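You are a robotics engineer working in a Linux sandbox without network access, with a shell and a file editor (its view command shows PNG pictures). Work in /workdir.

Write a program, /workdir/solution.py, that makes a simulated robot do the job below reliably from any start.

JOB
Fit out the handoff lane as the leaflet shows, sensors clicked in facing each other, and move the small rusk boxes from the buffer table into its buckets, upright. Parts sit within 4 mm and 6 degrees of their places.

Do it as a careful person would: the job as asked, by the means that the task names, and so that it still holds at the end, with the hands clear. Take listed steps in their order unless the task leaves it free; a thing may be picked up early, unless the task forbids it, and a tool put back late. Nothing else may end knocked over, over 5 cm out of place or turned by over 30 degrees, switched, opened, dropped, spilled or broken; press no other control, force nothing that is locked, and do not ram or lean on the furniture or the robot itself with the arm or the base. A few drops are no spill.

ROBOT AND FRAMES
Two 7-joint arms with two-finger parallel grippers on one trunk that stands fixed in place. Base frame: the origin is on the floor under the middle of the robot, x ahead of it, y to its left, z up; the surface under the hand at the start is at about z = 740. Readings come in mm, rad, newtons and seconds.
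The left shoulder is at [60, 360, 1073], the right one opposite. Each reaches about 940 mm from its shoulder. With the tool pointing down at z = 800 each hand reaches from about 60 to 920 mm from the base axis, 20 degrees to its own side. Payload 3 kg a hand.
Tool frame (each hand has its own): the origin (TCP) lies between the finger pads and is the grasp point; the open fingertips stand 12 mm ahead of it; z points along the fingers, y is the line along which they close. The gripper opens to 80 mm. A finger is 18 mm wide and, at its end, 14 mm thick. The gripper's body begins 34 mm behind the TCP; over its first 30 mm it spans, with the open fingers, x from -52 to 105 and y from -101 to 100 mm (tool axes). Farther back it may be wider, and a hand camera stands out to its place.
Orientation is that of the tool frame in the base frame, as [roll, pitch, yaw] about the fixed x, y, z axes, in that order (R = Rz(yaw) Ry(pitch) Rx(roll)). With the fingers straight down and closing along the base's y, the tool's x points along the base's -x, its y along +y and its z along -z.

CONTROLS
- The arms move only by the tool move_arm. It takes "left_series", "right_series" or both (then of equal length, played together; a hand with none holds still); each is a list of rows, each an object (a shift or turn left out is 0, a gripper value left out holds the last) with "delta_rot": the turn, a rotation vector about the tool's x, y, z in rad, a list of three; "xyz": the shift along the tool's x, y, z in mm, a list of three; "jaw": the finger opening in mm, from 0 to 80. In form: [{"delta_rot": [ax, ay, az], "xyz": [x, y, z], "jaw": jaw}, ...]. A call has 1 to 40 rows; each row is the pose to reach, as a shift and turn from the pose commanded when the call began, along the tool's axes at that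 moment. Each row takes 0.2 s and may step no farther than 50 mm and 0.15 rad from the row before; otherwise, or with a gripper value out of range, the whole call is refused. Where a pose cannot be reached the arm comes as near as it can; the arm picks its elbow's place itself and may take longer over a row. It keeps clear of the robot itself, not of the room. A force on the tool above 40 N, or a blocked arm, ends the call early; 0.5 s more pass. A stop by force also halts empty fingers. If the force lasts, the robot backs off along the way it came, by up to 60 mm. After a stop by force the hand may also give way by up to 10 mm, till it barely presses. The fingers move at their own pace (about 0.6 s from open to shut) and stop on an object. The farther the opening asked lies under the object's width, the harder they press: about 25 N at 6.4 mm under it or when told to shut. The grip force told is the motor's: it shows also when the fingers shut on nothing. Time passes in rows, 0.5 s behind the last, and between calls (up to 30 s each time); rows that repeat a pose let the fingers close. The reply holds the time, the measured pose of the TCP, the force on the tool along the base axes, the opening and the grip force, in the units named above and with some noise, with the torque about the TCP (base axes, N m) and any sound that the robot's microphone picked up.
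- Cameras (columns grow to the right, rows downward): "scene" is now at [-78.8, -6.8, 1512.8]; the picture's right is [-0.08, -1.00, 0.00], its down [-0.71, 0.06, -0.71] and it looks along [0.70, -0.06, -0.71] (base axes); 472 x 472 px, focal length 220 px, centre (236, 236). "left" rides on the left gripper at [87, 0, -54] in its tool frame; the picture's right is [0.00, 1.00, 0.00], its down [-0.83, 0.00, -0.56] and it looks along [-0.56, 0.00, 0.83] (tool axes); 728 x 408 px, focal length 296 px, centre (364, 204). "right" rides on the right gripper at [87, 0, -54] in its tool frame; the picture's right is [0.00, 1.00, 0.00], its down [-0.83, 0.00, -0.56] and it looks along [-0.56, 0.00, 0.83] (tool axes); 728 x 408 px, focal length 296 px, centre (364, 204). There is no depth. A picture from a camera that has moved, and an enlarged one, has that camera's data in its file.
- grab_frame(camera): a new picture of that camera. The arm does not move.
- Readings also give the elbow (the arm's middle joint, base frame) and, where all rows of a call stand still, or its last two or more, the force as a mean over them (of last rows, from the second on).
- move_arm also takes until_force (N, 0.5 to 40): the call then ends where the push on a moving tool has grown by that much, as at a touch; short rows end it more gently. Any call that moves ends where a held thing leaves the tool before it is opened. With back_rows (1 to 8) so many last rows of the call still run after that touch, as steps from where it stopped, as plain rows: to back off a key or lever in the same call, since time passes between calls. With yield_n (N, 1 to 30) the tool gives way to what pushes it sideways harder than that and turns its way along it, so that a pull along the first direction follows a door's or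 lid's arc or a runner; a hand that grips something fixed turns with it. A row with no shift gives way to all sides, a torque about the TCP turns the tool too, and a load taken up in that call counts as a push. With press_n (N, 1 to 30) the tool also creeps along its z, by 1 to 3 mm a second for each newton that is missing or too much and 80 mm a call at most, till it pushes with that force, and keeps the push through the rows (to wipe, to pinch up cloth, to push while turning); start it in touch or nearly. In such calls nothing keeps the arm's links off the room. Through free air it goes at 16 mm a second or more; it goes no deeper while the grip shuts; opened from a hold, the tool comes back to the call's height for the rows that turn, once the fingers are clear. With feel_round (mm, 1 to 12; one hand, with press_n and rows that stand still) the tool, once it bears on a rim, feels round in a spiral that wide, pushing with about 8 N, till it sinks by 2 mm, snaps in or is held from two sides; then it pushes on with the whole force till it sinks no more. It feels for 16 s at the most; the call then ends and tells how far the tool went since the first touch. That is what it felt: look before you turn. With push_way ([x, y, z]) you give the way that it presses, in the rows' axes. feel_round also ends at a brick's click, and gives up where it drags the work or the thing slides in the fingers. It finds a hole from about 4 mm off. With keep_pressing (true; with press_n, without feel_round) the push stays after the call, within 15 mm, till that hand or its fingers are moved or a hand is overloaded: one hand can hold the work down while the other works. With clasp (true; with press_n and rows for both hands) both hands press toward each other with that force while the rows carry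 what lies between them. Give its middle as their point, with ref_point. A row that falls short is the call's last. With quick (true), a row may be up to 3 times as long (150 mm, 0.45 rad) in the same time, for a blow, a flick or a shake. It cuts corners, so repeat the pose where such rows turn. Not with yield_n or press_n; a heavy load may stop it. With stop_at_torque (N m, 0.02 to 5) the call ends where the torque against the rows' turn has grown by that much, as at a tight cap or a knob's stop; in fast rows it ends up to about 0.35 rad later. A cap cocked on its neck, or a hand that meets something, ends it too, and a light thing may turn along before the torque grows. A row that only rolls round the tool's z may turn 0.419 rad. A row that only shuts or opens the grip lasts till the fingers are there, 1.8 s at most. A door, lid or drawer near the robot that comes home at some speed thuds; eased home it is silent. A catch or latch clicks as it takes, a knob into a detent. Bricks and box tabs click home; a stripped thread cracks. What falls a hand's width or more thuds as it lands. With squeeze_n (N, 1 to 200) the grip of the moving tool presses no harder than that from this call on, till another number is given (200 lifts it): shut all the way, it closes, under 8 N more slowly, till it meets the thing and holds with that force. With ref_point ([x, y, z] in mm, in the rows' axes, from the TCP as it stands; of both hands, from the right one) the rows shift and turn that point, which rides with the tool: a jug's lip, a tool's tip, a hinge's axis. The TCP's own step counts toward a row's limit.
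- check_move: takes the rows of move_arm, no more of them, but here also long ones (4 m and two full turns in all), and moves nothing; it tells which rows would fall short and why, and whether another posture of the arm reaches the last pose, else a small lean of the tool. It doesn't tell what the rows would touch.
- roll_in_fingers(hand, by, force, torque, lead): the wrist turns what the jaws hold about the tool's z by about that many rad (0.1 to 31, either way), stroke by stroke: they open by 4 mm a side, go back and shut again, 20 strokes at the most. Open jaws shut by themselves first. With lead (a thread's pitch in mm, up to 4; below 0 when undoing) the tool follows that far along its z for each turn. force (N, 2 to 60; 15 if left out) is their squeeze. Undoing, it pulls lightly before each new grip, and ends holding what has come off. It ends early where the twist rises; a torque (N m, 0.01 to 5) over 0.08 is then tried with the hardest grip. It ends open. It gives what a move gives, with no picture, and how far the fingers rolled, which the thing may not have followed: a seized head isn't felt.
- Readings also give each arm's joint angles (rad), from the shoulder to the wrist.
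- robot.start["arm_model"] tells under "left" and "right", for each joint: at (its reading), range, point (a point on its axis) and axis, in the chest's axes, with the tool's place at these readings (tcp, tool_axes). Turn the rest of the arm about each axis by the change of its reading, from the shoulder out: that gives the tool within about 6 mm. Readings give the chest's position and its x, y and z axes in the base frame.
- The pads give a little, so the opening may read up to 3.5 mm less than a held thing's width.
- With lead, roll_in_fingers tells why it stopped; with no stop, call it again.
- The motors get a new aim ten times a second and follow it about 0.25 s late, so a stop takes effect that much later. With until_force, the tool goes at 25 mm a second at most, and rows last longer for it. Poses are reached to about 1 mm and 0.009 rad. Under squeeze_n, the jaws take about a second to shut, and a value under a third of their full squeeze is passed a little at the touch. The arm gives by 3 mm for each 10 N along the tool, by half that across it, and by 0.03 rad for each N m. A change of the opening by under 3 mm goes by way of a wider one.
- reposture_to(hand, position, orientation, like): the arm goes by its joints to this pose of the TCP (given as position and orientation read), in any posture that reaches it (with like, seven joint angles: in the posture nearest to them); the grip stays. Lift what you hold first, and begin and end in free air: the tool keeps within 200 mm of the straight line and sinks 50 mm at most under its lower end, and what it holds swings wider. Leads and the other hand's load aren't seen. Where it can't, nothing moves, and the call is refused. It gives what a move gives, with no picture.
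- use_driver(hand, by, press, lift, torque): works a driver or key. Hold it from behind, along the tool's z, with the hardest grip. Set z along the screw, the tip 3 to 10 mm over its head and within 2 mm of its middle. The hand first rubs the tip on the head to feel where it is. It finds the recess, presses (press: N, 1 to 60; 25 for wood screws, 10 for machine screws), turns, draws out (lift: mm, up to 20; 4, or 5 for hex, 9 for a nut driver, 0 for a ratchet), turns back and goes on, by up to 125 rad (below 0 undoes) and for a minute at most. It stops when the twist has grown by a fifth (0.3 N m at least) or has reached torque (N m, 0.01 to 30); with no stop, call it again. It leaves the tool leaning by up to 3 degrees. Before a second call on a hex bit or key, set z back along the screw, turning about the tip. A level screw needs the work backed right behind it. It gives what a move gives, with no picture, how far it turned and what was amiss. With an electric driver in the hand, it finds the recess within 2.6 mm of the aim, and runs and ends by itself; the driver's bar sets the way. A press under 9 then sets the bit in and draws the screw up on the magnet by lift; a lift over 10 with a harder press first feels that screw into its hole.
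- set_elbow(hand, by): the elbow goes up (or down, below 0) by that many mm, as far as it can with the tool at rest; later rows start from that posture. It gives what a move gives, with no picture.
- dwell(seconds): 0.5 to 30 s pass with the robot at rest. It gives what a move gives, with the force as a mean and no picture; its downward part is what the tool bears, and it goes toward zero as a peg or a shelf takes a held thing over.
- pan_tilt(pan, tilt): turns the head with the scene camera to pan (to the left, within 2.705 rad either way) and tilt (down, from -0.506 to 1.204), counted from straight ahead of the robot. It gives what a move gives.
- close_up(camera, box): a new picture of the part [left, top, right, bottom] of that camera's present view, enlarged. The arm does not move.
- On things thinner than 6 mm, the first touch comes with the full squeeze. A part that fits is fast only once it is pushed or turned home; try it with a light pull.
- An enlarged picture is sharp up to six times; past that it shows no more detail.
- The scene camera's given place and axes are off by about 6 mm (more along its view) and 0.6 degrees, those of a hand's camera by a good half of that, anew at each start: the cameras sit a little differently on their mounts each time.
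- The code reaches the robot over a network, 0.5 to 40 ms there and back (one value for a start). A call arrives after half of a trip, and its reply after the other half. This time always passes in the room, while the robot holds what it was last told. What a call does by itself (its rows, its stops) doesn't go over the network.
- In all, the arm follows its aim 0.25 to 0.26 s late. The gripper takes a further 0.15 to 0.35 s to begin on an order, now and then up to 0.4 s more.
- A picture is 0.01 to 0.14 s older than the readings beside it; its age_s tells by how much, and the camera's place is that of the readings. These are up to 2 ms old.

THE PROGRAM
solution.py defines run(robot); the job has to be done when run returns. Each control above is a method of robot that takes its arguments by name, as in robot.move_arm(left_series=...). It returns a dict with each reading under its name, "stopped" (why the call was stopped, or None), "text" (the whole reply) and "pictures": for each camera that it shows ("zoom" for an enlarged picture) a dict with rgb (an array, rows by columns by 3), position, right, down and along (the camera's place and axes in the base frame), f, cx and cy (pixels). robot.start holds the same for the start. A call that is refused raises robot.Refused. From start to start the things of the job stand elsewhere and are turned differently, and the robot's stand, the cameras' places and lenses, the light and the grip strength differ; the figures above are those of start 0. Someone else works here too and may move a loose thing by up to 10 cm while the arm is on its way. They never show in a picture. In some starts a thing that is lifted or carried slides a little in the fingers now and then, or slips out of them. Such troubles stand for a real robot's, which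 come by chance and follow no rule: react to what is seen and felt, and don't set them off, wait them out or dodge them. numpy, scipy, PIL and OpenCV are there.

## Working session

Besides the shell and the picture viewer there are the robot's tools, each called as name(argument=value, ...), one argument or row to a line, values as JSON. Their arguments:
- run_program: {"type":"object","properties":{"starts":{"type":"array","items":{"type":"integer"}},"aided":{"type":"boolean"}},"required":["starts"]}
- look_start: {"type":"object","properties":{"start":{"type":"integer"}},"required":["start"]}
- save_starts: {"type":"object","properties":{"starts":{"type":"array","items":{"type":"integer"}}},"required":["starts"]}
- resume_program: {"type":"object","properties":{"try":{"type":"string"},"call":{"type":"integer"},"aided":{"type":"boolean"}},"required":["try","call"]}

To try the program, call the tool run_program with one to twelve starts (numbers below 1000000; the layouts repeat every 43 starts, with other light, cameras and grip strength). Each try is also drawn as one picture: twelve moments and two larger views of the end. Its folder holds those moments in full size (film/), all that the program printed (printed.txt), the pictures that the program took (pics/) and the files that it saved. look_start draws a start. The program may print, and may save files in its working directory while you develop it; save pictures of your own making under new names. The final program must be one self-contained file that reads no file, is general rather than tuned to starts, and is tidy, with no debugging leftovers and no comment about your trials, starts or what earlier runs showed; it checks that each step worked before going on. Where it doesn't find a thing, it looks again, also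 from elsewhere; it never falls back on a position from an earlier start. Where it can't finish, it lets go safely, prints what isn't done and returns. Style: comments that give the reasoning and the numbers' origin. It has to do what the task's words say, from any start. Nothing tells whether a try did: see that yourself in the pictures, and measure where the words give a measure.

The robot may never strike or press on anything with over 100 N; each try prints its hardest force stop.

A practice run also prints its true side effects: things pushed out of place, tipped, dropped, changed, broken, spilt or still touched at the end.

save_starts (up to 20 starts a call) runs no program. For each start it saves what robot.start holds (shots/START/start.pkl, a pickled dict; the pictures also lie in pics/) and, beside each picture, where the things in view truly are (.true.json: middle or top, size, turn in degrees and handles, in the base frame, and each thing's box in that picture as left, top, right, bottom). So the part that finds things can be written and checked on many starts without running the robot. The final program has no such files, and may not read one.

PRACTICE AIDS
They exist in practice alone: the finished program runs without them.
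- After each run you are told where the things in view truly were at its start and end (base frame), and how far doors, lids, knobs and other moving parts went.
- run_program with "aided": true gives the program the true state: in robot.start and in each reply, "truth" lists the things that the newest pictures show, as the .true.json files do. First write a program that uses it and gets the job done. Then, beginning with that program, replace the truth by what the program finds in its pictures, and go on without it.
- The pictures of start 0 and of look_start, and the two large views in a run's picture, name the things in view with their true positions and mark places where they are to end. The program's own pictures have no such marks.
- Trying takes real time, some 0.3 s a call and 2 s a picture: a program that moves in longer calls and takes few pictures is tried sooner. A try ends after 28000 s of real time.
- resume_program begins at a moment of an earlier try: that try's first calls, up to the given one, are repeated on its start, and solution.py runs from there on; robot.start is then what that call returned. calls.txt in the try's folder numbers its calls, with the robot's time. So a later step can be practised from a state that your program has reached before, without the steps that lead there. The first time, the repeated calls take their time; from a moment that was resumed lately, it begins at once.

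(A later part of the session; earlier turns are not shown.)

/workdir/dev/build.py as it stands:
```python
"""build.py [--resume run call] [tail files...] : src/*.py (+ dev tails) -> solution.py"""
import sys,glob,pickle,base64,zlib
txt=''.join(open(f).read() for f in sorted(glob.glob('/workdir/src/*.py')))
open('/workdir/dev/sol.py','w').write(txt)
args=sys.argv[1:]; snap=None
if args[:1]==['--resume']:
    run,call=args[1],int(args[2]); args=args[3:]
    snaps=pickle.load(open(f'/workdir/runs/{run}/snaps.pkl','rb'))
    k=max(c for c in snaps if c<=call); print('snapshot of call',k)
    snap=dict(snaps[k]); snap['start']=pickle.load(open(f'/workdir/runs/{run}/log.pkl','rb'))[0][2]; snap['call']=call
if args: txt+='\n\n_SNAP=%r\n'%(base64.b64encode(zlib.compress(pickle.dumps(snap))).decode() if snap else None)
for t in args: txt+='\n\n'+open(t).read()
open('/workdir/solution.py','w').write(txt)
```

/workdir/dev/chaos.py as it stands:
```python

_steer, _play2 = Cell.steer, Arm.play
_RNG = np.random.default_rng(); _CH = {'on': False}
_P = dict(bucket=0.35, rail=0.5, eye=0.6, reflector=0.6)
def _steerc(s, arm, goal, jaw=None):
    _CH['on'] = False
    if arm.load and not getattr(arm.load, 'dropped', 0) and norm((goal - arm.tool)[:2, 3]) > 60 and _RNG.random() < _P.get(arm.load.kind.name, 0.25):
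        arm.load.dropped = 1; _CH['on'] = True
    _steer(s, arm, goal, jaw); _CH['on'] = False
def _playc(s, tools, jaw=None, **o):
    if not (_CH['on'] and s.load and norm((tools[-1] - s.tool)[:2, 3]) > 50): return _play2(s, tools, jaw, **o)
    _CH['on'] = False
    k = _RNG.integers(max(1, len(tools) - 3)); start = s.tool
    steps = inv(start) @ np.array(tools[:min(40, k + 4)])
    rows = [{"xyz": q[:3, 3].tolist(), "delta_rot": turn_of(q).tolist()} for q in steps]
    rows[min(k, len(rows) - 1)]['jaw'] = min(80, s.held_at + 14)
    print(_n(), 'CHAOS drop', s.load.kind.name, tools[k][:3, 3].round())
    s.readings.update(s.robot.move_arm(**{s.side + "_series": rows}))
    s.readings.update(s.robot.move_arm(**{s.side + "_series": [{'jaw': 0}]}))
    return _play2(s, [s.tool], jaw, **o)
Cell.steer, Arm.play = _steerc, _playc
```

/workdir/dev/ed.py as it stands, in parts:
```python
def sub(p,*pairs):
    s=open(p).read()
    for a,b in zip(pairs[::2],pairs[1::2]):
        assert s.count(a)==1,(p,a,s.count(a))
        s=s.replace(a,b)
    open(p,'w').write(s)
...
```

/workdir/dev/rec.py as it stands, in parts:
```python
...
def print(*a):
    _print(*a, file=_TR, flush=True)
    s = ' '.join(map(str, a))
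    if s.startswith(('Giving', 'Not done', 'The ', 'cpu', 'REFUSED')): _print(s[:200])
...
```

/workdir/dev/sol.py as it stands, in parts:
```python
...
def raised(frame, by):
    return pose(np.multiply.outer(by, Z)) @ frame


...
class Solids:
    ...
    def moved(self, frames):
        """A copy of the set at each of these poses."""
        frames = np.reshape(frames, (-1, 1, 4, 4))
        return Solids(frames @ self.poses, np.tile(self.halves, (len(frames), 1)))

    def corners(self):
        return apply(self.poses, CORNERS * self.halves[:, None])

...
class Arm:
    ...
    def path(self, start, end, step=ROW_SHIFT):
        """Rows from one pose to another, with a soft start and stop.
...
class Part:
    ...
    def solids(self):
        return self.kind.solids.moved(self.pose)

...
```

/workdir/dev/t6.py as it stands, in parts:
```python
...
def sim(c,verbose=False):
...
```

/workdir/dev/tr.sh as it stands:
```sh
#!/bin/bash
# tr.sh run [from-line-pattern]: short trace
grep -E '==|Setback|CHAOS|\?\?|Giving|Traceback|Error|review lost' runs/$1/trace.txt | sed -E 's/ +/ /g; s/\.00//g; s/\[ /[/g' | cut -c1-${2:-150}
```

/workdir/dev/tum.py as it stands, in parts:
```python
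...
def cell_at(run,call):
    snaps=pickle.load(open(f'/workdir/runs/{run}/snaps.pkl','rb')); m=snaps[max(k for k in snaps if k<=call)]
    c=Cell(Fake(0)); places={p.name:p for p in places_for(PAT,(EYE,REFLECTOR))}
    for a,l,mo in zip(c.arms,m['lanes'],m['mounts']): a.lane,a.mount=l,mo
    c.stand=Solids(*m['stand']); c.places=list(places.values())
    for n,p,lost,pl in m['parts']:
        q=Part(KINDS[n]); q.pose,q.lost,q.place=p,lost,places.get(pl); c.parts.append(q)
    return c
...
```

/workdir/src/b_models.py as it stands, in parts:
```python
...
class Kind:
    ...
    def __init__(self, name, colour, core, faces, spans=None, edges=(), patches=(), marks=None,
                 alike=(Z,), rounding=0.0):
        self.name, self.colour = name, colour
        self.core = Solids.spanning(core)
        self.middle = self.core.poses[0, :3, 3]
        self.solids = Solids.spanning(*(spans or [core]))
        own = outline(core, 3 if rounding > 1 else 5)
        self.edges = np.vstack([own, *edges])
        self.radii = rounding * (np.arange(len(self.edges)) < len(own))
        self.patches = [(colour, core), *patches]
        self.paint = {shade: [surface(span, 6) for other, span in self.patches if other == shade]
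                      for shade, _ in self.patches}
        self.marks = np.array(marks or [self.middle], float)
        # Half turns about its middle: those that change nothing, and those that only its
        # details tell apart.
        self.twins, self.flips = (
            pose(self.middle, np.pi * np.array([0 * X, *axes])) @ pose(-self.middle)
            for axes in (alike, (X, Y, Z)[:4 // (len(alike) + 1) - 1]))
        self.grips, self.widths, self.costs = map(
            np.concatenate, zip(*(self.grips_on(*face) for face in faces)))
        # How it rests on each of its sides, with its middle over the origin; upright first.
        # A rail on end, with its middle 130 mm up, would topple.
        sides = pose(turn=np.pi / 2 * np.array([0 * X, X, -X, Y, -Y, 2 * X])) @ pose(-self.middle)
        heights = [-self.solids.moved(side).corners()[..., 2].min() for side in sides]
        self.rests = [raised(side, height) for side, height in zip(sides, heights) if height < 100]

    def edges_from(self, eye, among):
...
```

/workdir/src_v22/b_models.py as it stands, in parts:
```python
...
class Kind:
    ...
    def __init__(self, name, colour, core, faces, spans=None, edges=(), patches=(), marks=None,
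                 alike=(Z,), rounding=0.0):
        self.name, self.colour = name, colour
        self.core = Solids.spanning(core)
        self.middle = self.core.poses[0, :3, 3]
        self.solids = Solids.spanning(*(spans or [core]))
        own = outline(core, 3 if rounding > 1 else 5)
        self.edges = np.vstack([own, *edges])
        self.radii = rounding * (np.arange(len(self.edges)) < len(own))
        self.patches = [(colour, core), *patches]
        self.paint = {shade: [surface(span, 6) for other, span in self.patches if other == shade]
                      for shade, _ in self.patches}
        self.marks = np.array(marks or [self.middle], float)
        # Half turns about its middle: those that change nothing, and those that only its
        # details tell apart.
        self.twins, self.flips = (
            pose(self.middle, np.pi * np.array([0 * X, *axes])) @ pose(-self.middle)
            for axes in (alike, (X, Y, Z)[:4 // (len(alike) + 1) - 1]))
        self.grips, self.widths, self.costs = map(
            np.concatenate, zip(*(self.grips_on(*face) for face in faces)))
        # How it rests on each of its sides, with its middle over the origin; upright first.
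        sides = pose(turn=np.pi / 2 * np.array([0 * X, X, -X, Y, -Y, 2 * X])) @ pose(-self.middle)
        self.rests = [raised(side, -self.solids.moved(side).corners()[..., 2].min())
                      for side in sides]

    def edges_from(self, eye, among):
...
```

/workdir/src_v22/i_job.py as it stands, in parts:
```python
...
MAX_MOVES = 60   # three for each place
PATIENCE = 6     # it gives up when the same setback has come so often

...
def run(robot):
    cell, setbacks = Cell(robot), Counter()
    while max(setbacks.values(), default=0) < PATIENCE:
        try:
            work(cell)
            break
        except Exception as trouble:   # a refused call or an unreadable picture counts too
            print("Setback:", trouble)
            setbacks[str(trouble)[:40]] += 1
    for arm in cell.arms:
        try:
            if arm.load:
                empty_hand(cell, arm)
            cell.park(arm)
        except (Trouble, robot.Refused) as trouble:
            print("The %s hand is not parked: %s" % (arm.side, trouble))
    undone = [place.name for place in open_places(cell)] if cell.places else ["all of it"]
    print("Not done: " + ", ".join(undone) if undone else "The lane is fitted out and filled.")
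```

```bash
cd /workdir; for s in 604 607 609; do echo "#### $s"; dev/tr.sh 038_start$s 135 | sed -n '/rail/,$p' | tail -32; done
```

```text
#### 604
[171] == bucket 3 right bucket from [-24 -245 740] to [-39 0 780] cost 2.0 w 4 lean 8 [27 0 27]
[191] == bucket 4 right bucket from [-129 -190 740] to [-117 0 780] cost 2.1 w 4 lean 15 [-27 5 27]
[212] == left rail right rail from [-61 -506 740] to [0 87 814] cost 3.4 w 16 lean 15 [0 0 23]
[230] == right rail right rail from [-109 -365 740] to [0 -87 814] cost 3.7 w 16 lean 8 [20 0 23]
[238] CHAOS drop rail [-35 -127 867]
Setback: the rail has slipped out
[241] ?? search 0 -87 ['rail']
 [253] review lost eye [20 -136 775]
 [257] ?? rail at [4 -115 791] up [0.11 0.99 -0.03]
 [257] ?? eye LOST
[257] ?? search 50 -180 ['eye']
 [271] ?? eye at [63 -160 753] up [0.84 -0.52 0.14]
[271] == right rail right eye from [33 -142 748] to aside cost 8.5 w 62 lean 38 [-8 -4 28]
[280] CHAOS drop eye [-156 -25 885]
[283] ?? search -253 46 ['eye']
 [301] ?? eye at [-205 117 755] up [0.21 0.98 0.02]
Setback: no grip takes the rail to its place
[301] ?? search 4 -115 ['rail']
 [319] ?? rail at [4 -115 792] up [-0.11 -0.99 0.04]
Setback: no grip takes the rail to its place
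[319] ?? search 4 -115 ['rail']
 [333] ?? rail at [4 -115 791] up [-0.11 -0.99 0.03]
Setback: no grip takes the rail to its place
[333] ?? search 4 -115 ['rail']
 [347] ?? rail at [4 -115 792] up [-0.11 -0.99 0.03]
Setback: no grip takes the rail to its place
[347] ?? search 4 -115 ['rail']
 [361] ?? rail at [4 -115 791] up [-0.11 -0.99 0.03]
Setback: no grip takes the rail to its place
[361] ?? search 4 -115 ['rail']
 [375] ?? rail at [4 -114 792] up [-0.11 -0.99 0.03]
Setback: no grip takes the rail to its place
#### 607
Setback: the rail has slipped out
[248] ?? search -11 -379 ['rail']
Setback: the right arm fell short (stopped in row 1 (right hand): the held thing left the tool; the commanded pose is now the measured 
[249] ?? search -11 -379 ['rail']
 [268] ?? rail at [-15 -397 748] up [-0.14 -0.99 -0]
[268] == left rail left rail from [-120 -145 739] to [0 87 814] cost 6.0 w 16 lean 0 [-70 0 20]
[287] == right rail right eye from [96 -129 739] to aside cost 3.9 w 22 lean 23 [1 -9 47]
[302] ?? search -290 69 ['eye']
 [318] ?? eye at [-288 70 775] up [0.01 0 1]
[318] == right rail right reflector from [53 -452 740] to aside cost 1.6 w 15 lean 1 [0 0 44]
[325] CHAOS drop reflector [-129 -96 883]
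[328] ?? search -188 24 ['reflector']
 [345] ?? reflector at [-116 -13 808] up [-0.92 -0 -0.40]
[345] == right rail right reflector from [-81 -13 824] to aside cost 2.4 w 36 lean 2 [-4 0 32]
[359] ?? search -289 220 ['reflector']
 [377] ?? reflector at [-289 220 749] up [1 -0.01 -0]
Setback: no grip takes the rail to its place
[377] ?? search -15 -397 ['rail']
 [393] ?? rail at [-15 -397 748] up [-0.14 -0.99 -0]
Setback: no grip takes the rail to its place
[393] ?? search -15 -397 ['rail']
 [408] ?? rail at [-15 -397 748] up [-0.14 -0.99 -0]
Setback: no grip takes the rail to its place
[408] ?? search -15 -397 ['rail']
 [423] ?? rail at [-15 -397 748] up [-0.14 -0.99 -0]
Setback: no grip takes the rail to its place
[423] ?? search -15 -397 ['rail']
 [438] ?? rail at [-15 -396 748] up [-0.14 -0.99 -0]
Setback: no grip takes the rail to its place
[438] ?? search -15 -396 ['rail']
 [453] ?? rail at [-15 -397 748] up [-0.14 -0.99 -0]
Setback: no grip takes the rail to its place
#### 609
Setback: the rail has slipped out
[182] ?? search 5 84 ['rail']
 [199] ?? rail at [-3 105 790] up [0.45 -0.83 0.32]
[199] == left rail left yellow box from [124 227 780] to aside cost 2.3 w 40 lean 15 [14 0 69]
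[214] ?? search -291 71 ['yellow box']
 [232] ?? yellow box at [-291 71 778] up [-0 -0 1]
[232] == left rail left red box from [59 229 780] to aside cost 0.1 w 40 lean 0 [-5 0 56]
[247] ?? search -289 222 ['red box']
 [264] ?? red box at [-290 222 778] up [-0 -0 1]
[264] == left rail left yellow box from [-35 242 780] to aside cost 0.0 w 40 lean 0 [0 0 56]
[271] CHAOS drop yellow box [-53 226 929]
[274] ?? search -110 174 ['yellow box']
 [290] ?? yellow box at [-61 217 818] up [-0 0 1]
[290] == left rail left yellow box from [-61 217 780] to aside cost 0.7 w 48 lean 0 [0 -6 56]
[304] ?? search -368 -59 ['yellow box']
 [319] ?? yellow box at [-368 -58 778] up [-0 0 1]
Setback: no grip takes the rail to its place
[319] ?? search -2 105 ['rail']
 [333] ?? rail at [-3 105 790] up [0.45 -0.83 0.32]
Setback: no grip takes the rail to its place
[333] ?? search -3 105 ['rail']
 [347] ?? rail at [-4 105 791] up [0.45 -0.83 0.32]
Setback: no grip takes the rail to its place
[347] ?? search -4 105 ['rail']
 [361] ?? rail at [-3 106 790] up [0.45 -0.84 0.32]
Setback: no grip takes the rail to its place
[361] ?? search -3 106 ['rail']
 [375] ?? rail at [-3 106 790] up [0.45 -0.83 0.32]
Setback: no grip takes the rail to its place
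[375] ?? search -3 106 ['rail']
 [389] ?? rail at [-3 106 790] up [0.45 -0.83 0.32]
Setback: no grip takes the rail to its place
```

```bash
cd /workdir && python - <<'EOF'
import sys; sys.path.insert(0,'dev')
from ed import *
sub('src/b_models.py',
'''        # A rail on end, with its middle 130 mm up, would topple.
''','''        # Its ends count too: only by way of them can a rail that lies on its side be righted.
''',
'''        heights = [-self.solids.moved(side).corners()[..., 2].min() for side in sides]
        self.rests = [raised(side, height) for side, height in zip(sides, heights) if height < 100]
''','''        self.rests = [raised(side, -self.solids.moved(side).corners()[..., 2].min())
                      for side in sides]
''')
sub('src/i_job.py',
"PATIENCE = 6     # it gives up when the same setback has come so often",
"PATIENCE = 6     # it gives up when the same setback has come so often without progress",
"            setbacks[str(trouble)[:40]] += 1\n",
"            setbacks[str(trouble)[:40], sum(bool(part.place) for part in cell.parts)] += 1\n")
EOF
python dev/build.py; cd dev; cat > t25.py <<'EOF'
from t6 import *
for a in sys.argv[1:]:
    run,call=a.split(':'); print(run); sim(cell_at(run,int(call)))
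EOF
echo 038_start604:271 038_start607:287 038_start609:199 | xargs -P2 -n1 python t25.py | cut -c1-200; cd ..; for r in runs/038_*; do echo $r $(grep -c CHAOS $r/trace.txt) $(grep -E "Setback|No spare" $r/trace.txt | grep -v "slipped out" | cut -c10-62 | sort | uniq -c | tr -s ' \n' ' '); done
```

```text
038_start607
    right rail cost 20.0 right rail [ -15. -397.  748.] [-0.14 -0.99 -0.  ] -> [-297.   63.  870.] [0.71 0.71 0.  ] w 20.0 [-35.  11.  10.] [38. 52.] 1.8s
    right rail cost 7.8 left rail [-290.   70.  870.] [0.71 0.71 0.  ] -> [  0. -87. 814.] [0. 0. 1.] w 16.0 [ 0.  0. 17.] [60. 30.] 0.2s
    eye cost 15.2 right eye [  96. -129.  774.] [ 0. -0.  1.] -> [-290.   70.  740.] [0. 0. 1.] w 21.5 [  1. -15.  27.] [53. 52.] 4.5s
038_start604
    right rail cost 16.1 left rail [   4. -115.  792.] [ 0.11  0.99 -0.03] -> [-297.   63.  870.] [0.71 0.71 0.  ] w 20.0 [70.  5. 10.] [26. 45.] 1.7s
    right rail cost 6.4 left rail [-290.   70.  870.] [0.71 0.71 0.  ] -> [  0. -87. 814.] [0. 0. 1.] w 16.0 [ 0.  0. 20.] [52. 38.] 0.2s
    aside eye cost 9.7 w 57.0
    eye cost 9.7 right eye [  63. -160.  753.] [ 0.84 -0.52  0.14] -> [-255.   70.  752.] [-1.  0.  0.] w 57.0 [-13.  -6.  28.] [39. 38.] 4.6s
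    eye cost 17.1 right eye [-290.   70.  752.] [-1.  0.  0.] -> [-265.   95.  752.] [-0.71 -0.71  0.  ] w 30.0 [-13.   0.  23.] [15. 15.] 4.1s
    eye cost 10.7 left eye [-290.   70.  752.] [-0.71 -0.71  0.  ] -> [-290.   70.  740.] [0. 0. 1.] w 30.0 [-10.   0.  47.] [45. 45.] 0.9s
038_start609
    left rail cost 21.0 right rail [ -3. 105. 790.] [ 0.45 -0.83  0.32] -> [-290.   60.  870.] [0. 1. 0.] w 20.0 [-116.    5.   10.] [38. 38.] 2.0s
    left rail cost 8.6 right rail [ -32. -437.  750.] [-0.  0.  1.] -> [  0.  87. 814.] [0. 0. 1.] w 16.0 [-124.    0.   23.] [0. 0.] 0.5s
    right rail cost 7.8 right rail [-290.   70.  870.] [0. 1. 0.] -> [  0. -87. 834.] [ 0. -0. -1.] w 16.0 [0. 0. 3.] [60. 30.] 0.1s
runs/038_start602 5 1 a part is not where it was 1 the right arm fell short (stopped in row 1 (right han 1 the right arm fell short (stopped in row 2 (right han
runs/038_start603 6 1 the fingers did not close on the red box
runs/038_start604 3 1 a part is not where it was 6 no grip takes the rail to its place
runs/038_start605 6
runs/038_start606 3
runs/038_start607 4 6 no grip takes the rail to its place 1 the right arm fell short (stopped in row 1 (right han
runs/038_start608 6
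runs/038_start609 2 6 no grip takes the rail to its place
runs/038_start610 7
runs/038_start611 5 1 a part is not where it was 1 no free way for the left hand 1 the left arm fell short (stopped in row 2 (left hand) 1 the right arm fell short (stopped in row 1 (right han
runs/038_start612 8 2 a part is not where it was 1 no grip takes the yellow box to its place 1 the right arm fell short (stopped in row 1 (right han 1 the yellow box is not in the fingers as it was
runs/038_start613 7 1 a part is not where it was
```

```bash
cd /workdir && cp -r src src_v23 && cat > dev/rails.py <<'EOF'

_P = {k: 0.0 for k in _KINDS}; _P['rail'] = 1.0
_open = open_places
def open_places(cell): return [p for p in _open(cell) if p in cell.places[:8]]
EOF
python dev/build.py dev/rec.py dev/x4.py dev/chaos.py dev/rails.py
```

```text
(no output)
```

run_program(
  starts=[645,647,648,650,652,653,655,656],
)

```text
start 645: the program ran to its end; ended at 661 s after 361 calls; force stops 0; side effects: none; picture: runs/039_start645/film.png
truly, at the start (base frame, mm): lane bucket middle [649.0, -264.0, 756.0], turned 75.0 degrees; lane bucket middle [464.0, -180.0, 756.0], turned 56.0 degrees; lane bucket middle [563.0, -510.0, 756.0], turned -156.0 degrees; lane bucket middle [840.0, -252.0, 756.0], turned 95.0 degrees; guide rail middle [622.0, -387.0, 750.0], turned -93.0 degrees; guide rail middle [645.0, -430.0, 750.0], turned -89.0 degrees; small rusk box middle [782.0, 330.0, 817.0], turned -91.0 degrees; small rusk box middle [532.0, 396.0, 817.0], turned 149.0 degrees; small rusk box middle [609.0, 384.0, 817.0], turned -96.0 degrees; small rusk box middle [631.0, 233.0, 817.0], turned 43.0 degrees; small rusk box middle [776.0, 397.0, 817.0], turned -91.0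 degrees; small rusk box middle [707.0, 245.0, 817.0], turned -92.0 degrees; small rusk box middle [628.0, 309.0, 817.0], turned -93.0 degrees; small rusk box middle [706.0, 322.0, 817.0], turned 42.0 degrees; small rusk box middle [538.0, 295.0, 817.0], turned -67.0 degrees; small rusk box middle [706.0, 392.0, 817.0], turned -87.0 degrees
truly, at the end (base frame, mm): lane bucket middle [548.0, 0.0, 796.0], turned 90.0 degrees; lane bucket middle [626.0, 0.0, 796.0], turned 90.0 degrees; lane bucket middle [782.0, 0.0, 796.0], turned 90.0 degrees; lane bucket middle [704.0, 0.0, 796.0], turned 90.0 degrees; guide rail middle [666.0, -87.0, 824.0], turned -90.0 degrees; guide rail middle [664.0, 87.0, 824.0], turned -90.0 degrees; small rusk box middle [782.0, 330.0, 817.0], turned -91.0 degrees; small rusk box middle [532.0, 396.0, 817.0], turned 149.0 degrees; small rusk box middle [609.0, 384.0, 817.0], turned -96.0 degrees; small rusk box middle [631.0, 233.0, 817.0], turned 43.0 degrees; small rusk box middle [776.0, 397.0, 817.0], turned -91.0 degrees; small rusk box middle [707.0, 245.0, 817.0], turned -92.0 degrees; small rusk box middle [628.0, 309.0, 817.0], turned -93.0 degrees; small rusk box middle [706.0, 322.0, 817.0], turned 42.0 degrees; small rusk box middle [538.0, 295.0, 817.0], turned -67.0 degrees; small rusk box middle [706.0, 392.0, 817.0], turned -87.0 degrees
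The lane is fitted out and filled.
cpu 66 wall 579

start 647: the program ran to its end; ended at 523 s after 303 calls; force stops 0; side effects: none; picture: runs/039_start647/film.png
truly, at the start (base frame, mm): lane bucket middle [514.0, -278.0, 756.0], turned -39.0 degrees; lane bucket middle [642.0, -295.0, 756.0], turned -84.0 degrees; lane bucket middle [739.0, -308.0, 756.0], turned -89.0 degrees; lane bucket middle [819.0, -310.0, 756.0], turned -95.0 degrees; guide rail middle [556.0, -416.0, 750.0], turned -93.0 degrees; guide rail middle [605.0, -556.0, 750.0], turned 46.0 degrees; small rusk box middle [785.0, 273.0, 817.0], turned -67.0 degrees; small rusk box middle [555.0, 338.0, 817.0], turned 124.0 degrees; small rusk box middle [634.0, 362.0, 817.0], turned 178.0 degrees; small rusk box middle [637.0, 171.0, 817.0], turned -95.0 degrees; small rusk box middle [771.0, 358.0, 817.0], turned 89.0 degrees; small rusk box middle [712.0, 191.0, 817.0], turned -137.0 degrees; small rusk box middle [632.0, 269.0, 817.0], turned 68.0 degrees; small rusk box middle [711.0, 281.0, 817.0], turned -81.0 degrees; small rusk box middle [527.0, 259.0, 817.0], turned -91.0 degrees; small rusk box middle [706.0, 342.0, 817.0], turned -87.0 degrees
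truly, at the end (base frame, mm): lane bucket middle [626.0, -50.0, 796.0], turned -90.0 degrees; lane bucket middle [549.0, -49.0, 796.0], turned 90.0 degrees; lane bucket middle [782.0, -49.0, 796.0], turned 90.0 degrees; lane bucket middle [704.0, -50.0, 796.0], turned -90.0 degrees; guide rail middle [665.0, -136.0, 824.0], turned -90.0 degrees; guide rail middle [665.0, 37.0, 824.0], turned 90.0 degrees; small rusk box middle [785.0, 273.0, 817.0], turned -67.0 degrees; small rusk box middle [555.0, 338.0, 817.0], turned 124.0 degrees; small rusk box middle [634.0, 362.0, 817.0], turned 178.0 degrees; small rusk box middle [637.0, 171.0, 817.0], turned -95.0 degrees; small rusk box middle [771.0, 358.0, 817.0], turned 89.0 degrees; small rusk box middle [712.0, 191.0, 817.0], turned -137.0 degrees; small rusk box middle [632.0, 269.0, 817.0], turned 68.0 degrees; small rusk box middle [711.0, 281.0, 817.0], turned -81.0 degrees; small rusk box middle [527.0, 259.0, 817.0], turned -91.0 degrees; small rusk box middle [706.0, 342.0, 817.0], turned -87.0 degrees
The lane is fitted out and filled.
cpu 37 wall 455

start 648: the program ran to its end; ended at 687 s after 391 calls; force stops 0; side effects: none; picture: runs/039_start648/film.png
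truly, at the start (base frame, mm): lane bucket middle [401.0, -64.0, 756.0], turned 118.0 degrees; lane bucket middle [528.0, -219.0, 756.0], turned 169.0 degrees; lane bucket middle [796.0, -200.0, 756.0], turned -75.0 degrees; lane bucket middle [653.0, -97.0, 756.0], turned 179.0 degrees; guide rail middle [557.0, -482.0, 750.0], turned -70.0 degrees; guide rail middle [644.0, -368.0, 750.0], turned -87.0 degrees; small rusk box middle [791.0, 394.0, 817.0], turned 48.0 degrees; small rusk box middle [550.0, 487.0, 817.0], turned -77.0 degrees; small rusk box middle [624.0, 444.0, 817.0], turned -89.0 degrees; small rusk box middle [627.0, 266.0, 817.0], turned -143.0 degrees; small rusk box middle [765.0, 483.0, 817.0], turned -80.0 degrees; small rusk box middle [717.0, 290.0, 817.0], turned -91.0 degrees; small rusk box middle [610.0, 380.0, 817.0], turned -68.0 degrees; small rusk box middle [688.0, 372.0, 817.0], turned -72.0 degrees; small rusk box middle [535.0, 359.0, 817.0], turned -85.0 degrees; small rusk box middle [696.0, 450.0, 817.0], turned -92.0 degrees
truly, at the end (base frame, mm): lane bucket middle [782.0, 51.0, 796.0], turned -90.0 degrees; lane bucket middle [548.0, 50.0, 796.0], turned 90.0 degrees; lane bucket middle [626.0, 50.0, 796.0], turned -90.0 degrees; lane bucket middle [704.0, 51.0, 796.0], turned 90.0 degrees; guide rail middle [665.0, 137.0, 824.0], turned -90.0 degrees; guide rail middle [665.0, -37.0, 824.0], turned -90.0 degrees; small rusk box middle [791.0, 394.0, 817.0], turned 48.0 degrees; small rusk box middle [550.0, 487.0, 817.0], turned -77.0 degrees; small rusk box middle [624.0, 444.0, 817.0], turned -89.0 degrees; small rusk box middle [627.0, 266.0, 817.0], turned -143.0 degrees; small rusk box middle [765.0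, 483.0, 817.0], turned -80.0 degrees; small rusk box middle [717.0, 290.0, 817.0], turned -91.0 degrees; small rusk box middle [610.0, 380.0, 817.0], turned -68.0 degrees; small rusk box middle [688.0, 372.0, 817.0], turned -72.0 degrees; small rusk box middle [535.0, 359.0, 817.0], turned -85.0 degrees; small rusk box middle [696.0, 450.0, 817.0], turned -92.0 degrees
The lane is fitted out and filled.
cpu 57 wall 600

start 650: the program ran to its end; ended at 602 s after 339 calls; force stops 0; side effects: none; picture: runs/039_start650/film.png
truly, at the start (base frame, mm): lane bucket middle [477.0, -235.0, 756.0], turned 26.0 degrees; lane bucket middle [664.0, -223.0, 756.0], turned -106.0 degrees; lane bucket middle [765.0, -229.0, 756.0], turned -92.0 degrees; lane bucket middle [871.0, -209.0, 756.0], turned -100.0 degrees; guide rail middle [596.0, -98.0, 750.0], turned -89.0 degrees; guide rail middle [706.0, -339.0, 750.0], turned 86.0 degrees; small rusk box middle [821.0, 347.0, 817.0], turned -168.0 degrees; small rusk box middle [613.0, 450.0, 817.0], turned -91.0 degrees; small rusk box middle [684.0, 430.0, 817.0], turned -42.0 degrees; small rusk box middle [686.0, 270.0, 817.0], turned -95.0 degrees; small rusk box middle [848.0, 454.0, 817.0], turned 26.0 degrees; small rusk box middle [753.0, 305.0, 817.0], turned -89.0 degrees; small rusk box middle [674.0, 356.0, 817.0], turned 75.0 degrees; small rusk box middle [758.0, 361.0, 817.0], turned -90.0 degrees; small rusk box middle [592.0, 361.0, 817.0], turned -121.0 degrees; small rusk box middle [759.0, 420.0, 817.0], turned -83.0 degrees
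truly, at the end (base frame, mm): lane bucket middle [832.0, 51.0, 796.0], turned -89.0 degrees; lane bucket middle [676.0, 51.0, 796.0], turned -90.0 degrees; lane bucket middle [754.0, 51.0, 796.0], turned -90.0 degrees; lane bucket middle [598.0, 51.0, 796.0], turned -90.0 degrees; guide rail middle [715.0, -37.0, 824.0], turned -90.0 degrees; guide rail middle [715.0, 138.0, 824.0], turned -90.0 degrees; small rusk box middle [821.0, 347.0, 817.0], turned -168.0 degrees; small rusk box middle [613.0, 450.0, 817.0], turned -91.0 degrees; small rusk box middle [684.0, 430.0, 817.0], turned -42.0 degrees; small rusk box middle [686.0, 270.0, 817.0], turned -95.0 degrees; small rusk box middle [848.0, 454.0, 817.0], turned 26.0 degrees; small rusk box middle [753.0, 305.0, 817.0], turned -89.0 degrees; small rusk box middle [674.0, 356.0, 817.0], turned 75.0 degrees; small rusk box middle [758.0, 361.0, 817.0], turned -90.0 degrees; small rusk box middle [592.0, 361.0, 817.0], turned -121.0 degrees; small rusk box middle [759.0, 420.0, 817.0], turned -83.0 degrees
The lane is fitted out and filled.
cpu 48 wall 516

start 652: the program ran to its end; ended at 656 s after 364 calls; force stops 0; side effects: none; picture: runs/039_start652/film.png
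truly, at the start (base frame, mm): lane bucket middle [549.0, -82.0, 756.0], turned 159.0 degrees; lane bucket middle [716.0, -134.0, 756.0], turned -112.0 degrees; lane bucket middle [822.0, -112.0, 756.0], turned 97.0 degrees; lane bucket middle [910.0, -137.0, 756.0], turned -92.0 degrees; guide rail middle [666.0, -276.0, 750.0], turned -98.0 degrees; guide rail middle [734.0, -337.0, 750.0], turned -90.0 degrees; small rusk box middle [866.0, 399.0, 817.0], turned -2.0 degrees; small rusk box middle [658.0, 482.0, 817.0], turned -20.0 degrees; small rusk box middle [724.0, 494.0, 817.0], turned -89.0 degrees; small rusk box middle [730.0, 342.0, 817.0], turned 42.0 degrees; small rusk box middle [890.0, 488.0, 817.0], turned -93.0 degrees; small rusk box middle [824.0, 330.0, 817.0], turned -93.0 degrees; small rusk box middle [725.0, 411.0, 817.0], turned -90.0 degrees; small rusk box middle [801.0, 445.0, 817.0], turned -82.0 degrees; small rusk box middle [646.0, 410.0, 817.0], turned -112.0 degrees; small rusk box middle [799.0, 522.0, 817.0], turned -29.0 degrees
truly, at the end (base frame, mm): lane bucket middle [882.0, 101.0, 796.0], turned 90.0 degrees; lane bucket middle [804.0, 101.0, 796.0], turned -90.0 degrees; lane bucket middle [726.0, 101.0, 796.0], turned 91.0 degrees; lane bucket middle [648.0, 101.0, 796.0], turned -90.0 degrees; guide rail middle [765.0, 13.0, 824.0], turned -90.0 degrees; guide rail middle [764.0, 187.0, 824.0], turned 90.0 degrees; small rusk box middle [866.0, 399.0, 817.0], turned -2.0 degrees; small rusk box middle [658.0, 482.0, 817.0], turned -20.0 degrees; small rusk box middle [724.0, 494.0, 817.0], turned -89.0 degrees; small rusk box middle [730.0, 342.0, 817.0], turned 42.0 degrees; small rusk box middle [890.0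, 488.0, 817.0], turned -93.0 degrees; small rusk box middle [824.0, 330.0, 817.0], turned -93.0 degrees; small rusk box middle [725.0, 411.0, 817.0], turned -90.0 degrees; small rusk box middle [801.0, 445.0, 817.0], turned -82.0 degrees; small rusk box middle [646.0, 410.0, 817.0], turned -112.0 degrees; small rusk box middle [799.0, 522.0, 817.0], turned -29.0 degrees
The lane is fitted out and filled.
cpu 46 wall 541

start 653: the program ran to its end; ended at 549 s after 318 calls; force stops 0; side effects: none; picture: runs/039_start653/film.png
truly, at the start (base frame, mm): lane bucket middle [446.0, -212.0, 756.0], turned -42.0 degrees; lane bucket middle [608.0, -210.0, 756.0], turned 100.0 degrees; lane bucket middle [715.0, -168.0, 756.0], turned -82.0 degrees; lane bucket middle [823.0, -234.0, 756.0], turned -66.0 degrees; guide rail middle [462.0, -375.0, 750.0], turned 94.0 degrees; guide rail middle [731.0, -391.0, 750.0], turned -175.0 degrees; small rusk box middle [771.0, 295.0, 817.0], turned 10.0 degrees; small rusk box middle [550.0, 382.0, 817.0], turned -13.0 degrees; small rusk box middle [617.0, 400.0, 817.0], turned -95.0 degrees; small rusk box middle [620.0, 222.0, 817.0], turned -84.0 degrees; small rusk box middle [785.0, 363.0, 817.0], turned -88.0 degrees; small rusk box middle [722.0, 221.0, 817.0], turned -93.0 degrees; small rusk box middle [620.0, 340.0, 817.0], turned -93.0 degrees; small rusk box middle [695.0, 293.0, 817.0], turned -18.0 degrees; small rusk box middle [554.0, 302.0, 817.0], turned -90.0 degrees; small rusk box middle [701.0, 363.0, 817.0], turned 91.0 degrees
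truly, at the end (base frame, mm): lane bucket middle [782.0, 0.0, 796.0], turned 90.0 degrees; lane bucket middle [548.0, 0.0, 796.0], turned -90.0 degrees; lane bucket middle [626.0, 0.0, 796.0], turned -90.0 degrees; lane bucket middle [704.0, 0.0, 796.0], turned -90.0 degrees; guide rail middle [665.0, -87.0, 824.0], turned 90.0 degrees; guide rail middle [665.0, 87.0, 824.0], turned 90.0 degrees; small rusk box middle [771.0, 295.0, 817.0], turned 10.0 degrees; small rusk box middle [550.0, 382.0, 817.0], turned -13.0 degrees; small rusk box middle [617.0, 400.0, 817.0], turned -95.0 degrees; small rusk box middle [620.0, 222.0, 817.0], turned -84.0 degrees; small rusk box middle [785.0, 363.0, 817.0], turned -88.0 degrees; small rusk box middle [722.0, 221.0, 817.0], turned -93.0 degrees; small rusk box middle [620.0, 340.0, 817.0], turned -93.0 degrees; small rusk box middle [695.0, 293.0, 817.0], turned -18.0 degrees; small rusk box middle [554.0, 302.0, 817.0], turned -90.0 degrees; small rusk box middle [701.0, 363.0, 817.0], turned 91.0 degrees
The lane is fitted out and filled.
cpu 46 wall 488

start 655: the program ran to its end; ended at 546 s after 330 calls; force stops 0; side effects: none; picture: runs/039_start655/film.png
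truly, at the start (base frame, mm): lane bucket middle [548.0, -309.0, 756.0], turned -161.0 degrees; lane bucket middle [689.0, -322.0, 756.0], turned 96.0 degrees; lane bucket middle [786.0, -296.0, 756.0], turned -87.0 degrees; lane bucket middle [874.0, -309.0, 756.0], turned -94.0 degrees; guide rail middle [639.0, -429.0, 750.0], turned -87.0 degrees; guide rail middle [712.0, -496.0, 750.0], turned -91.0 degrees; small rusk box middle [848.0, 237.0, 817.0], turned -96.0 degrees; small rusk box middle [600.0, 339.0, 817.0], turned -45.0 degrees; small rusk box middle [679.0, 351.0, 817.0], turned 122.0 degrees; small rusk box middle [664.0, 198.0, 817.0], turned -132.0 degrees; small rusk box middle [844.0, 312.0, 817.0], turned -94.0 degrees; small rusk box middle [754.0, 180.0, 817.0], turned -69.0 degrees; small rusk box middle [673.0, 274.0, 817.0], turned -93.0 degrees; small rusk box middle [770.0, 276.0, 817.0], turned -95.0 degrees; small rusk box middle [578.0, 253.0, 817.0], turned 18.0 degrees; small rusk box middle [760.0, 337.0, 817.0], turned -91.0 degrees
truly, at the end (base frame, mm): lane bucket middle [677.0, -50.0, 796.0], turned -90.0 degrees; lane bucket middle [832.0, -50.0, 796.0], turned -90.0 degrees; lane bucket middle [754.0, -50.0, 796.0], turned -90.0 degrees; lane bucket middle [598.0, -49.0, 796.0], turned 90.0 degrees; guide rail middle [715.0, 37.0, 824.0], turned -90.0 degrees; guide rail middle [715.0, -137.0, 824.0], turned -90.0 degrees; small rusk box middle [848.0, 237.0, 817.0], turned -96.0 degrees; small rusk box middle [600.0, 339.0, 817.0], turned -45.0 degrees; small rusk box middle [679.0, 351.0, 817.0], turned 122.0 degrees; small rusk box middle [664.0, 198.0, 817.0], turned -132.0 degrees; small rusk box middle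 [844.0, 312.0, 817.0], turned -94.0 degrees; small rusk box middle [754.0, 180.0, 817.0], turned -69.0 degrees; small rusk box middle [673.0, 274.0, 817.0], turned -93.0 degrees; small rusk box middle [770.0, 276.0, 817.0], turned -95.0 degrees; small rusk box middle [578.0, 253.0, 817.0], turned 18.0 degrees; small rusk box middle [760.0, 337.0, 817.0], turned -91.0 degrees
The lane is fitted out and filled.
cpu 54 wall 472

start 656: the program ran to its end; ended at 683 s after 366 calls; force stops 0; side effects: none; picture: runs/039_start656/film.png
truly, at the start (base frame, mm): lane bucket middle [438.0, -260.0, 756.0], turned -97.0 degrees; lane bucket middle [597.0, -357.0, 756.0], turned 52.0 degrees; lane bucket middle [706.0, -426.0, 756.0], turned 90.0 degrees; lane bucket middle [805.0, -363.0, 756.0], turned -83.0 degrees; guide rail middle [433.0, -481.0, 750.0], turned -96.0 degrees; guide rail middle [616.0, -625.0, 750.0], turned -124.0 degrees; small rusk box middle [799.0, 207.0, 817.0], turned -81.0 degrees; small rusk box middle [555.0, 289.0, 817.0], turned -98.0 degrees; small rusk box middle [627.0, 278.0, 817.0], turned -87.0 degrees; small rusk box middle [622.0, 120.0, 817.0], turned -95.0 degrees; small rusk box middle [785.0, 282.0, 817.0], turned -94.0 degrees; small rusk box middle [691.0, 144.0, 817.0], turned -98.0 degrees; small rusk box middle [616.0, 202.0, 817.0], turned -164.0 degrees; small rusk box middle [726.0, 204.0, 817.0], turned -88.0 degrees; small rusk box middle [535.0, 206.0, 817.0], turned -85.0 degrees; small rusk box middle [698.0, 309.0, 817.0], turned 11.0 degrees
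truly, at the end (base frame, mm): lane bucket middle [704.0, -100.0, 796.0], turned -90.0 degrees; lane bucket middle [782.0, -100.0, 796.0], turned -90.0 degrees; lane bucket middle [626.0, -100.0, 796.0], turned -90.0 degrees; lane bucket middle [548.0, -100.0, 796.0], turned -90.0 degrees; guide rail middle [665.0, -13.0, 824.0], turned -90.0 degrees; guide rail middle [665.0, -187.0, 824.0], turned -90.0 degrees; small rusk box middle [799.0, 207.0, 817.0], turned -81.0 degrees; small rusk box middle [555.0, 289.0, 817.0], turned -98.0 degrees; small rusk box middle [627.0, 278.0, 817.0], turned -87.0 degrees; small rusk box middle [622.0, 120.0, 817.0], turned -95.0 degrees; small rusk box middle [785.0, 282.0, 817.0], turned -94.0 degrees; small rusk box middle [691.0, 144.0, 817.0], turned -98.0 degrees; small rusk box middle [616.0, 202.0, 817.0], turned -164.0 degrees; small rusk box middle [726.0, 204.0, 817.0], turned -88.0 degrees; small rusk box middle [535.0, 206.0, 817.0], turned -85.0 degrees; small rusk box middle [698.0, 309.0, 817.0], turned 11.0 degrees
The lane is fitted out and filled.
cpu 68 wall 583
```

```bash
cd /workdir; for r in runs/039_*; do echo $r drops $(grep -c CHAOS $r/trace.txt) on-end $(grep -cE "== .* to \[.* 870.00\]" $r/trace.txt) retries $(grep -c "feel_round" $r/trace.txt) $(grep -E "Setback|No spare" $r/trace.txt | grep -v "slipped out" | cut -c10-62 | sort | uniq -c | tr -s ' \n' ' '); done; grep -h -A14 -E "== .* from \[.* 87[01].00\] to" runs/039_*/trace.txt | grep -E "fit hand|feel|until_force': 10" | cut -c1-130 | head -30
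```

```text
runs/039_start645 drops 2 on-end 1 retries 1
runs/039_start647 drops 2 on-end 0 retries 0
runs/039_start648 drops 2 on-end 2 retries 0 1 the right arm fell short (stopped in row 3 (right han
runs/039_start650 drops 2 on-end 0 retries 3 1 the left arm fell short (stopped in row 1 (left hand)
runs/039_start652 drops 2 on-end 1 retries 0 1 spot reached: no free way for the left hand
runs/039_start653 drops 2 on-end 0 retries 1
runs/039_start655 drops 2 on-end 0 retries 0 1 the fingers met something near the bucket
runs/039_start656 drops 2 on-end 1 retries 1 1 a part is not where it was
     [277] fit hand rail ev 0.75 [-0.71  0.08 -0.37] [ 2.45  2.61 -3.31]
     [277] fit hand rail ev 0.61 [-0.70 -0.21 -2.64] [ 1.63 25.86 -1.90]
     [279] {'until_force': 10.0} err [-0.20 -0.40  0.68] F [-1.60  2.00  2.30] jaw 15.5  z 813.7
     [245] fit hand rail ev 0.72 [ 0.06 -0.12 -0.15] [-0.49  8.51  0.76]
     [245] fit hand rail ev 0.71 [-0.00 -0.10 -0.34] [-0.34 11.86  0.49]
     [249] {'until_force': 10.0} err [ 0.40  0.00  1.10] F [ 1.10  0.40  4.20] jaw 15.6  z 833.9
     [285] fit hand rail ev 0.82 [-0.26 -0.10 -0.43] [-1.74 12.61  2.18]
     [285] fit hand rail ev 0.82 [ 0.44 -0.09 -1.37] [-1.63 -0.83  1.87]
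     [288] {'until_force': 10.0} err [ 0.60  0.20  1.67] F [ 4.00  2.60  1.20] jaw 15.7  z 834.8
     [305] fit hand rail ev 0.79 [-0.18  0.15 -0.07] [ 0.01  4.36  0.37]
     [305] fit hand rail ev 0.78 [-0.67  0.14  0.40] [-0.03 19.07  0.38]
     [308] {'until_force': 10.0} err [-0.40  0.10  1.32] F [ 0.30 -0.60 -1.20] jaw 15.6  z 814.3
     [304] fit hand rail ev 0.72 [-0.02  0.07  0.14] [ 1.28  8.10 -1.78]
     [304] fit hand rail ev 0.63 [-2.69 -0.08 -1.28] [ 0.85 39.70 -1.01]
     [307] {'until_force': 10.0} err [ 0.80  0.40  1.76] F [-0.30  0.10 -0.10] jaw 15.7  z 814.8
```

```bash
cd /workdir && python dev/build.py && cp solution.py clean_v1.py && wc -l solution.py && python -m pyflakes solution.py 2>&1 | head; awk 'length>100' solution.py | wc -l; grep -nE "open\(|pickle|truth|_R\b|chaos|import " solution.py; grep -niE "#.*(start|trial|run |runs|earlier)" solution.py
```

```text
1981 solution.py
python3.13: No module named pyflakes
0
12:import itertools
13:from collections import Counter, namedtuple
15:import cv2
16:import numpy as np
17:from numpy.linalg import inv, norm
18:from scipy.spatial.transform import Rotation
777:# Link lengths, from robot.start["arm_model"]: shoulder to elbow, elbow to wrist, the wrist's
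1717:    # It starts in touch with what it lies on; the first way that gets no tighter will do.
```

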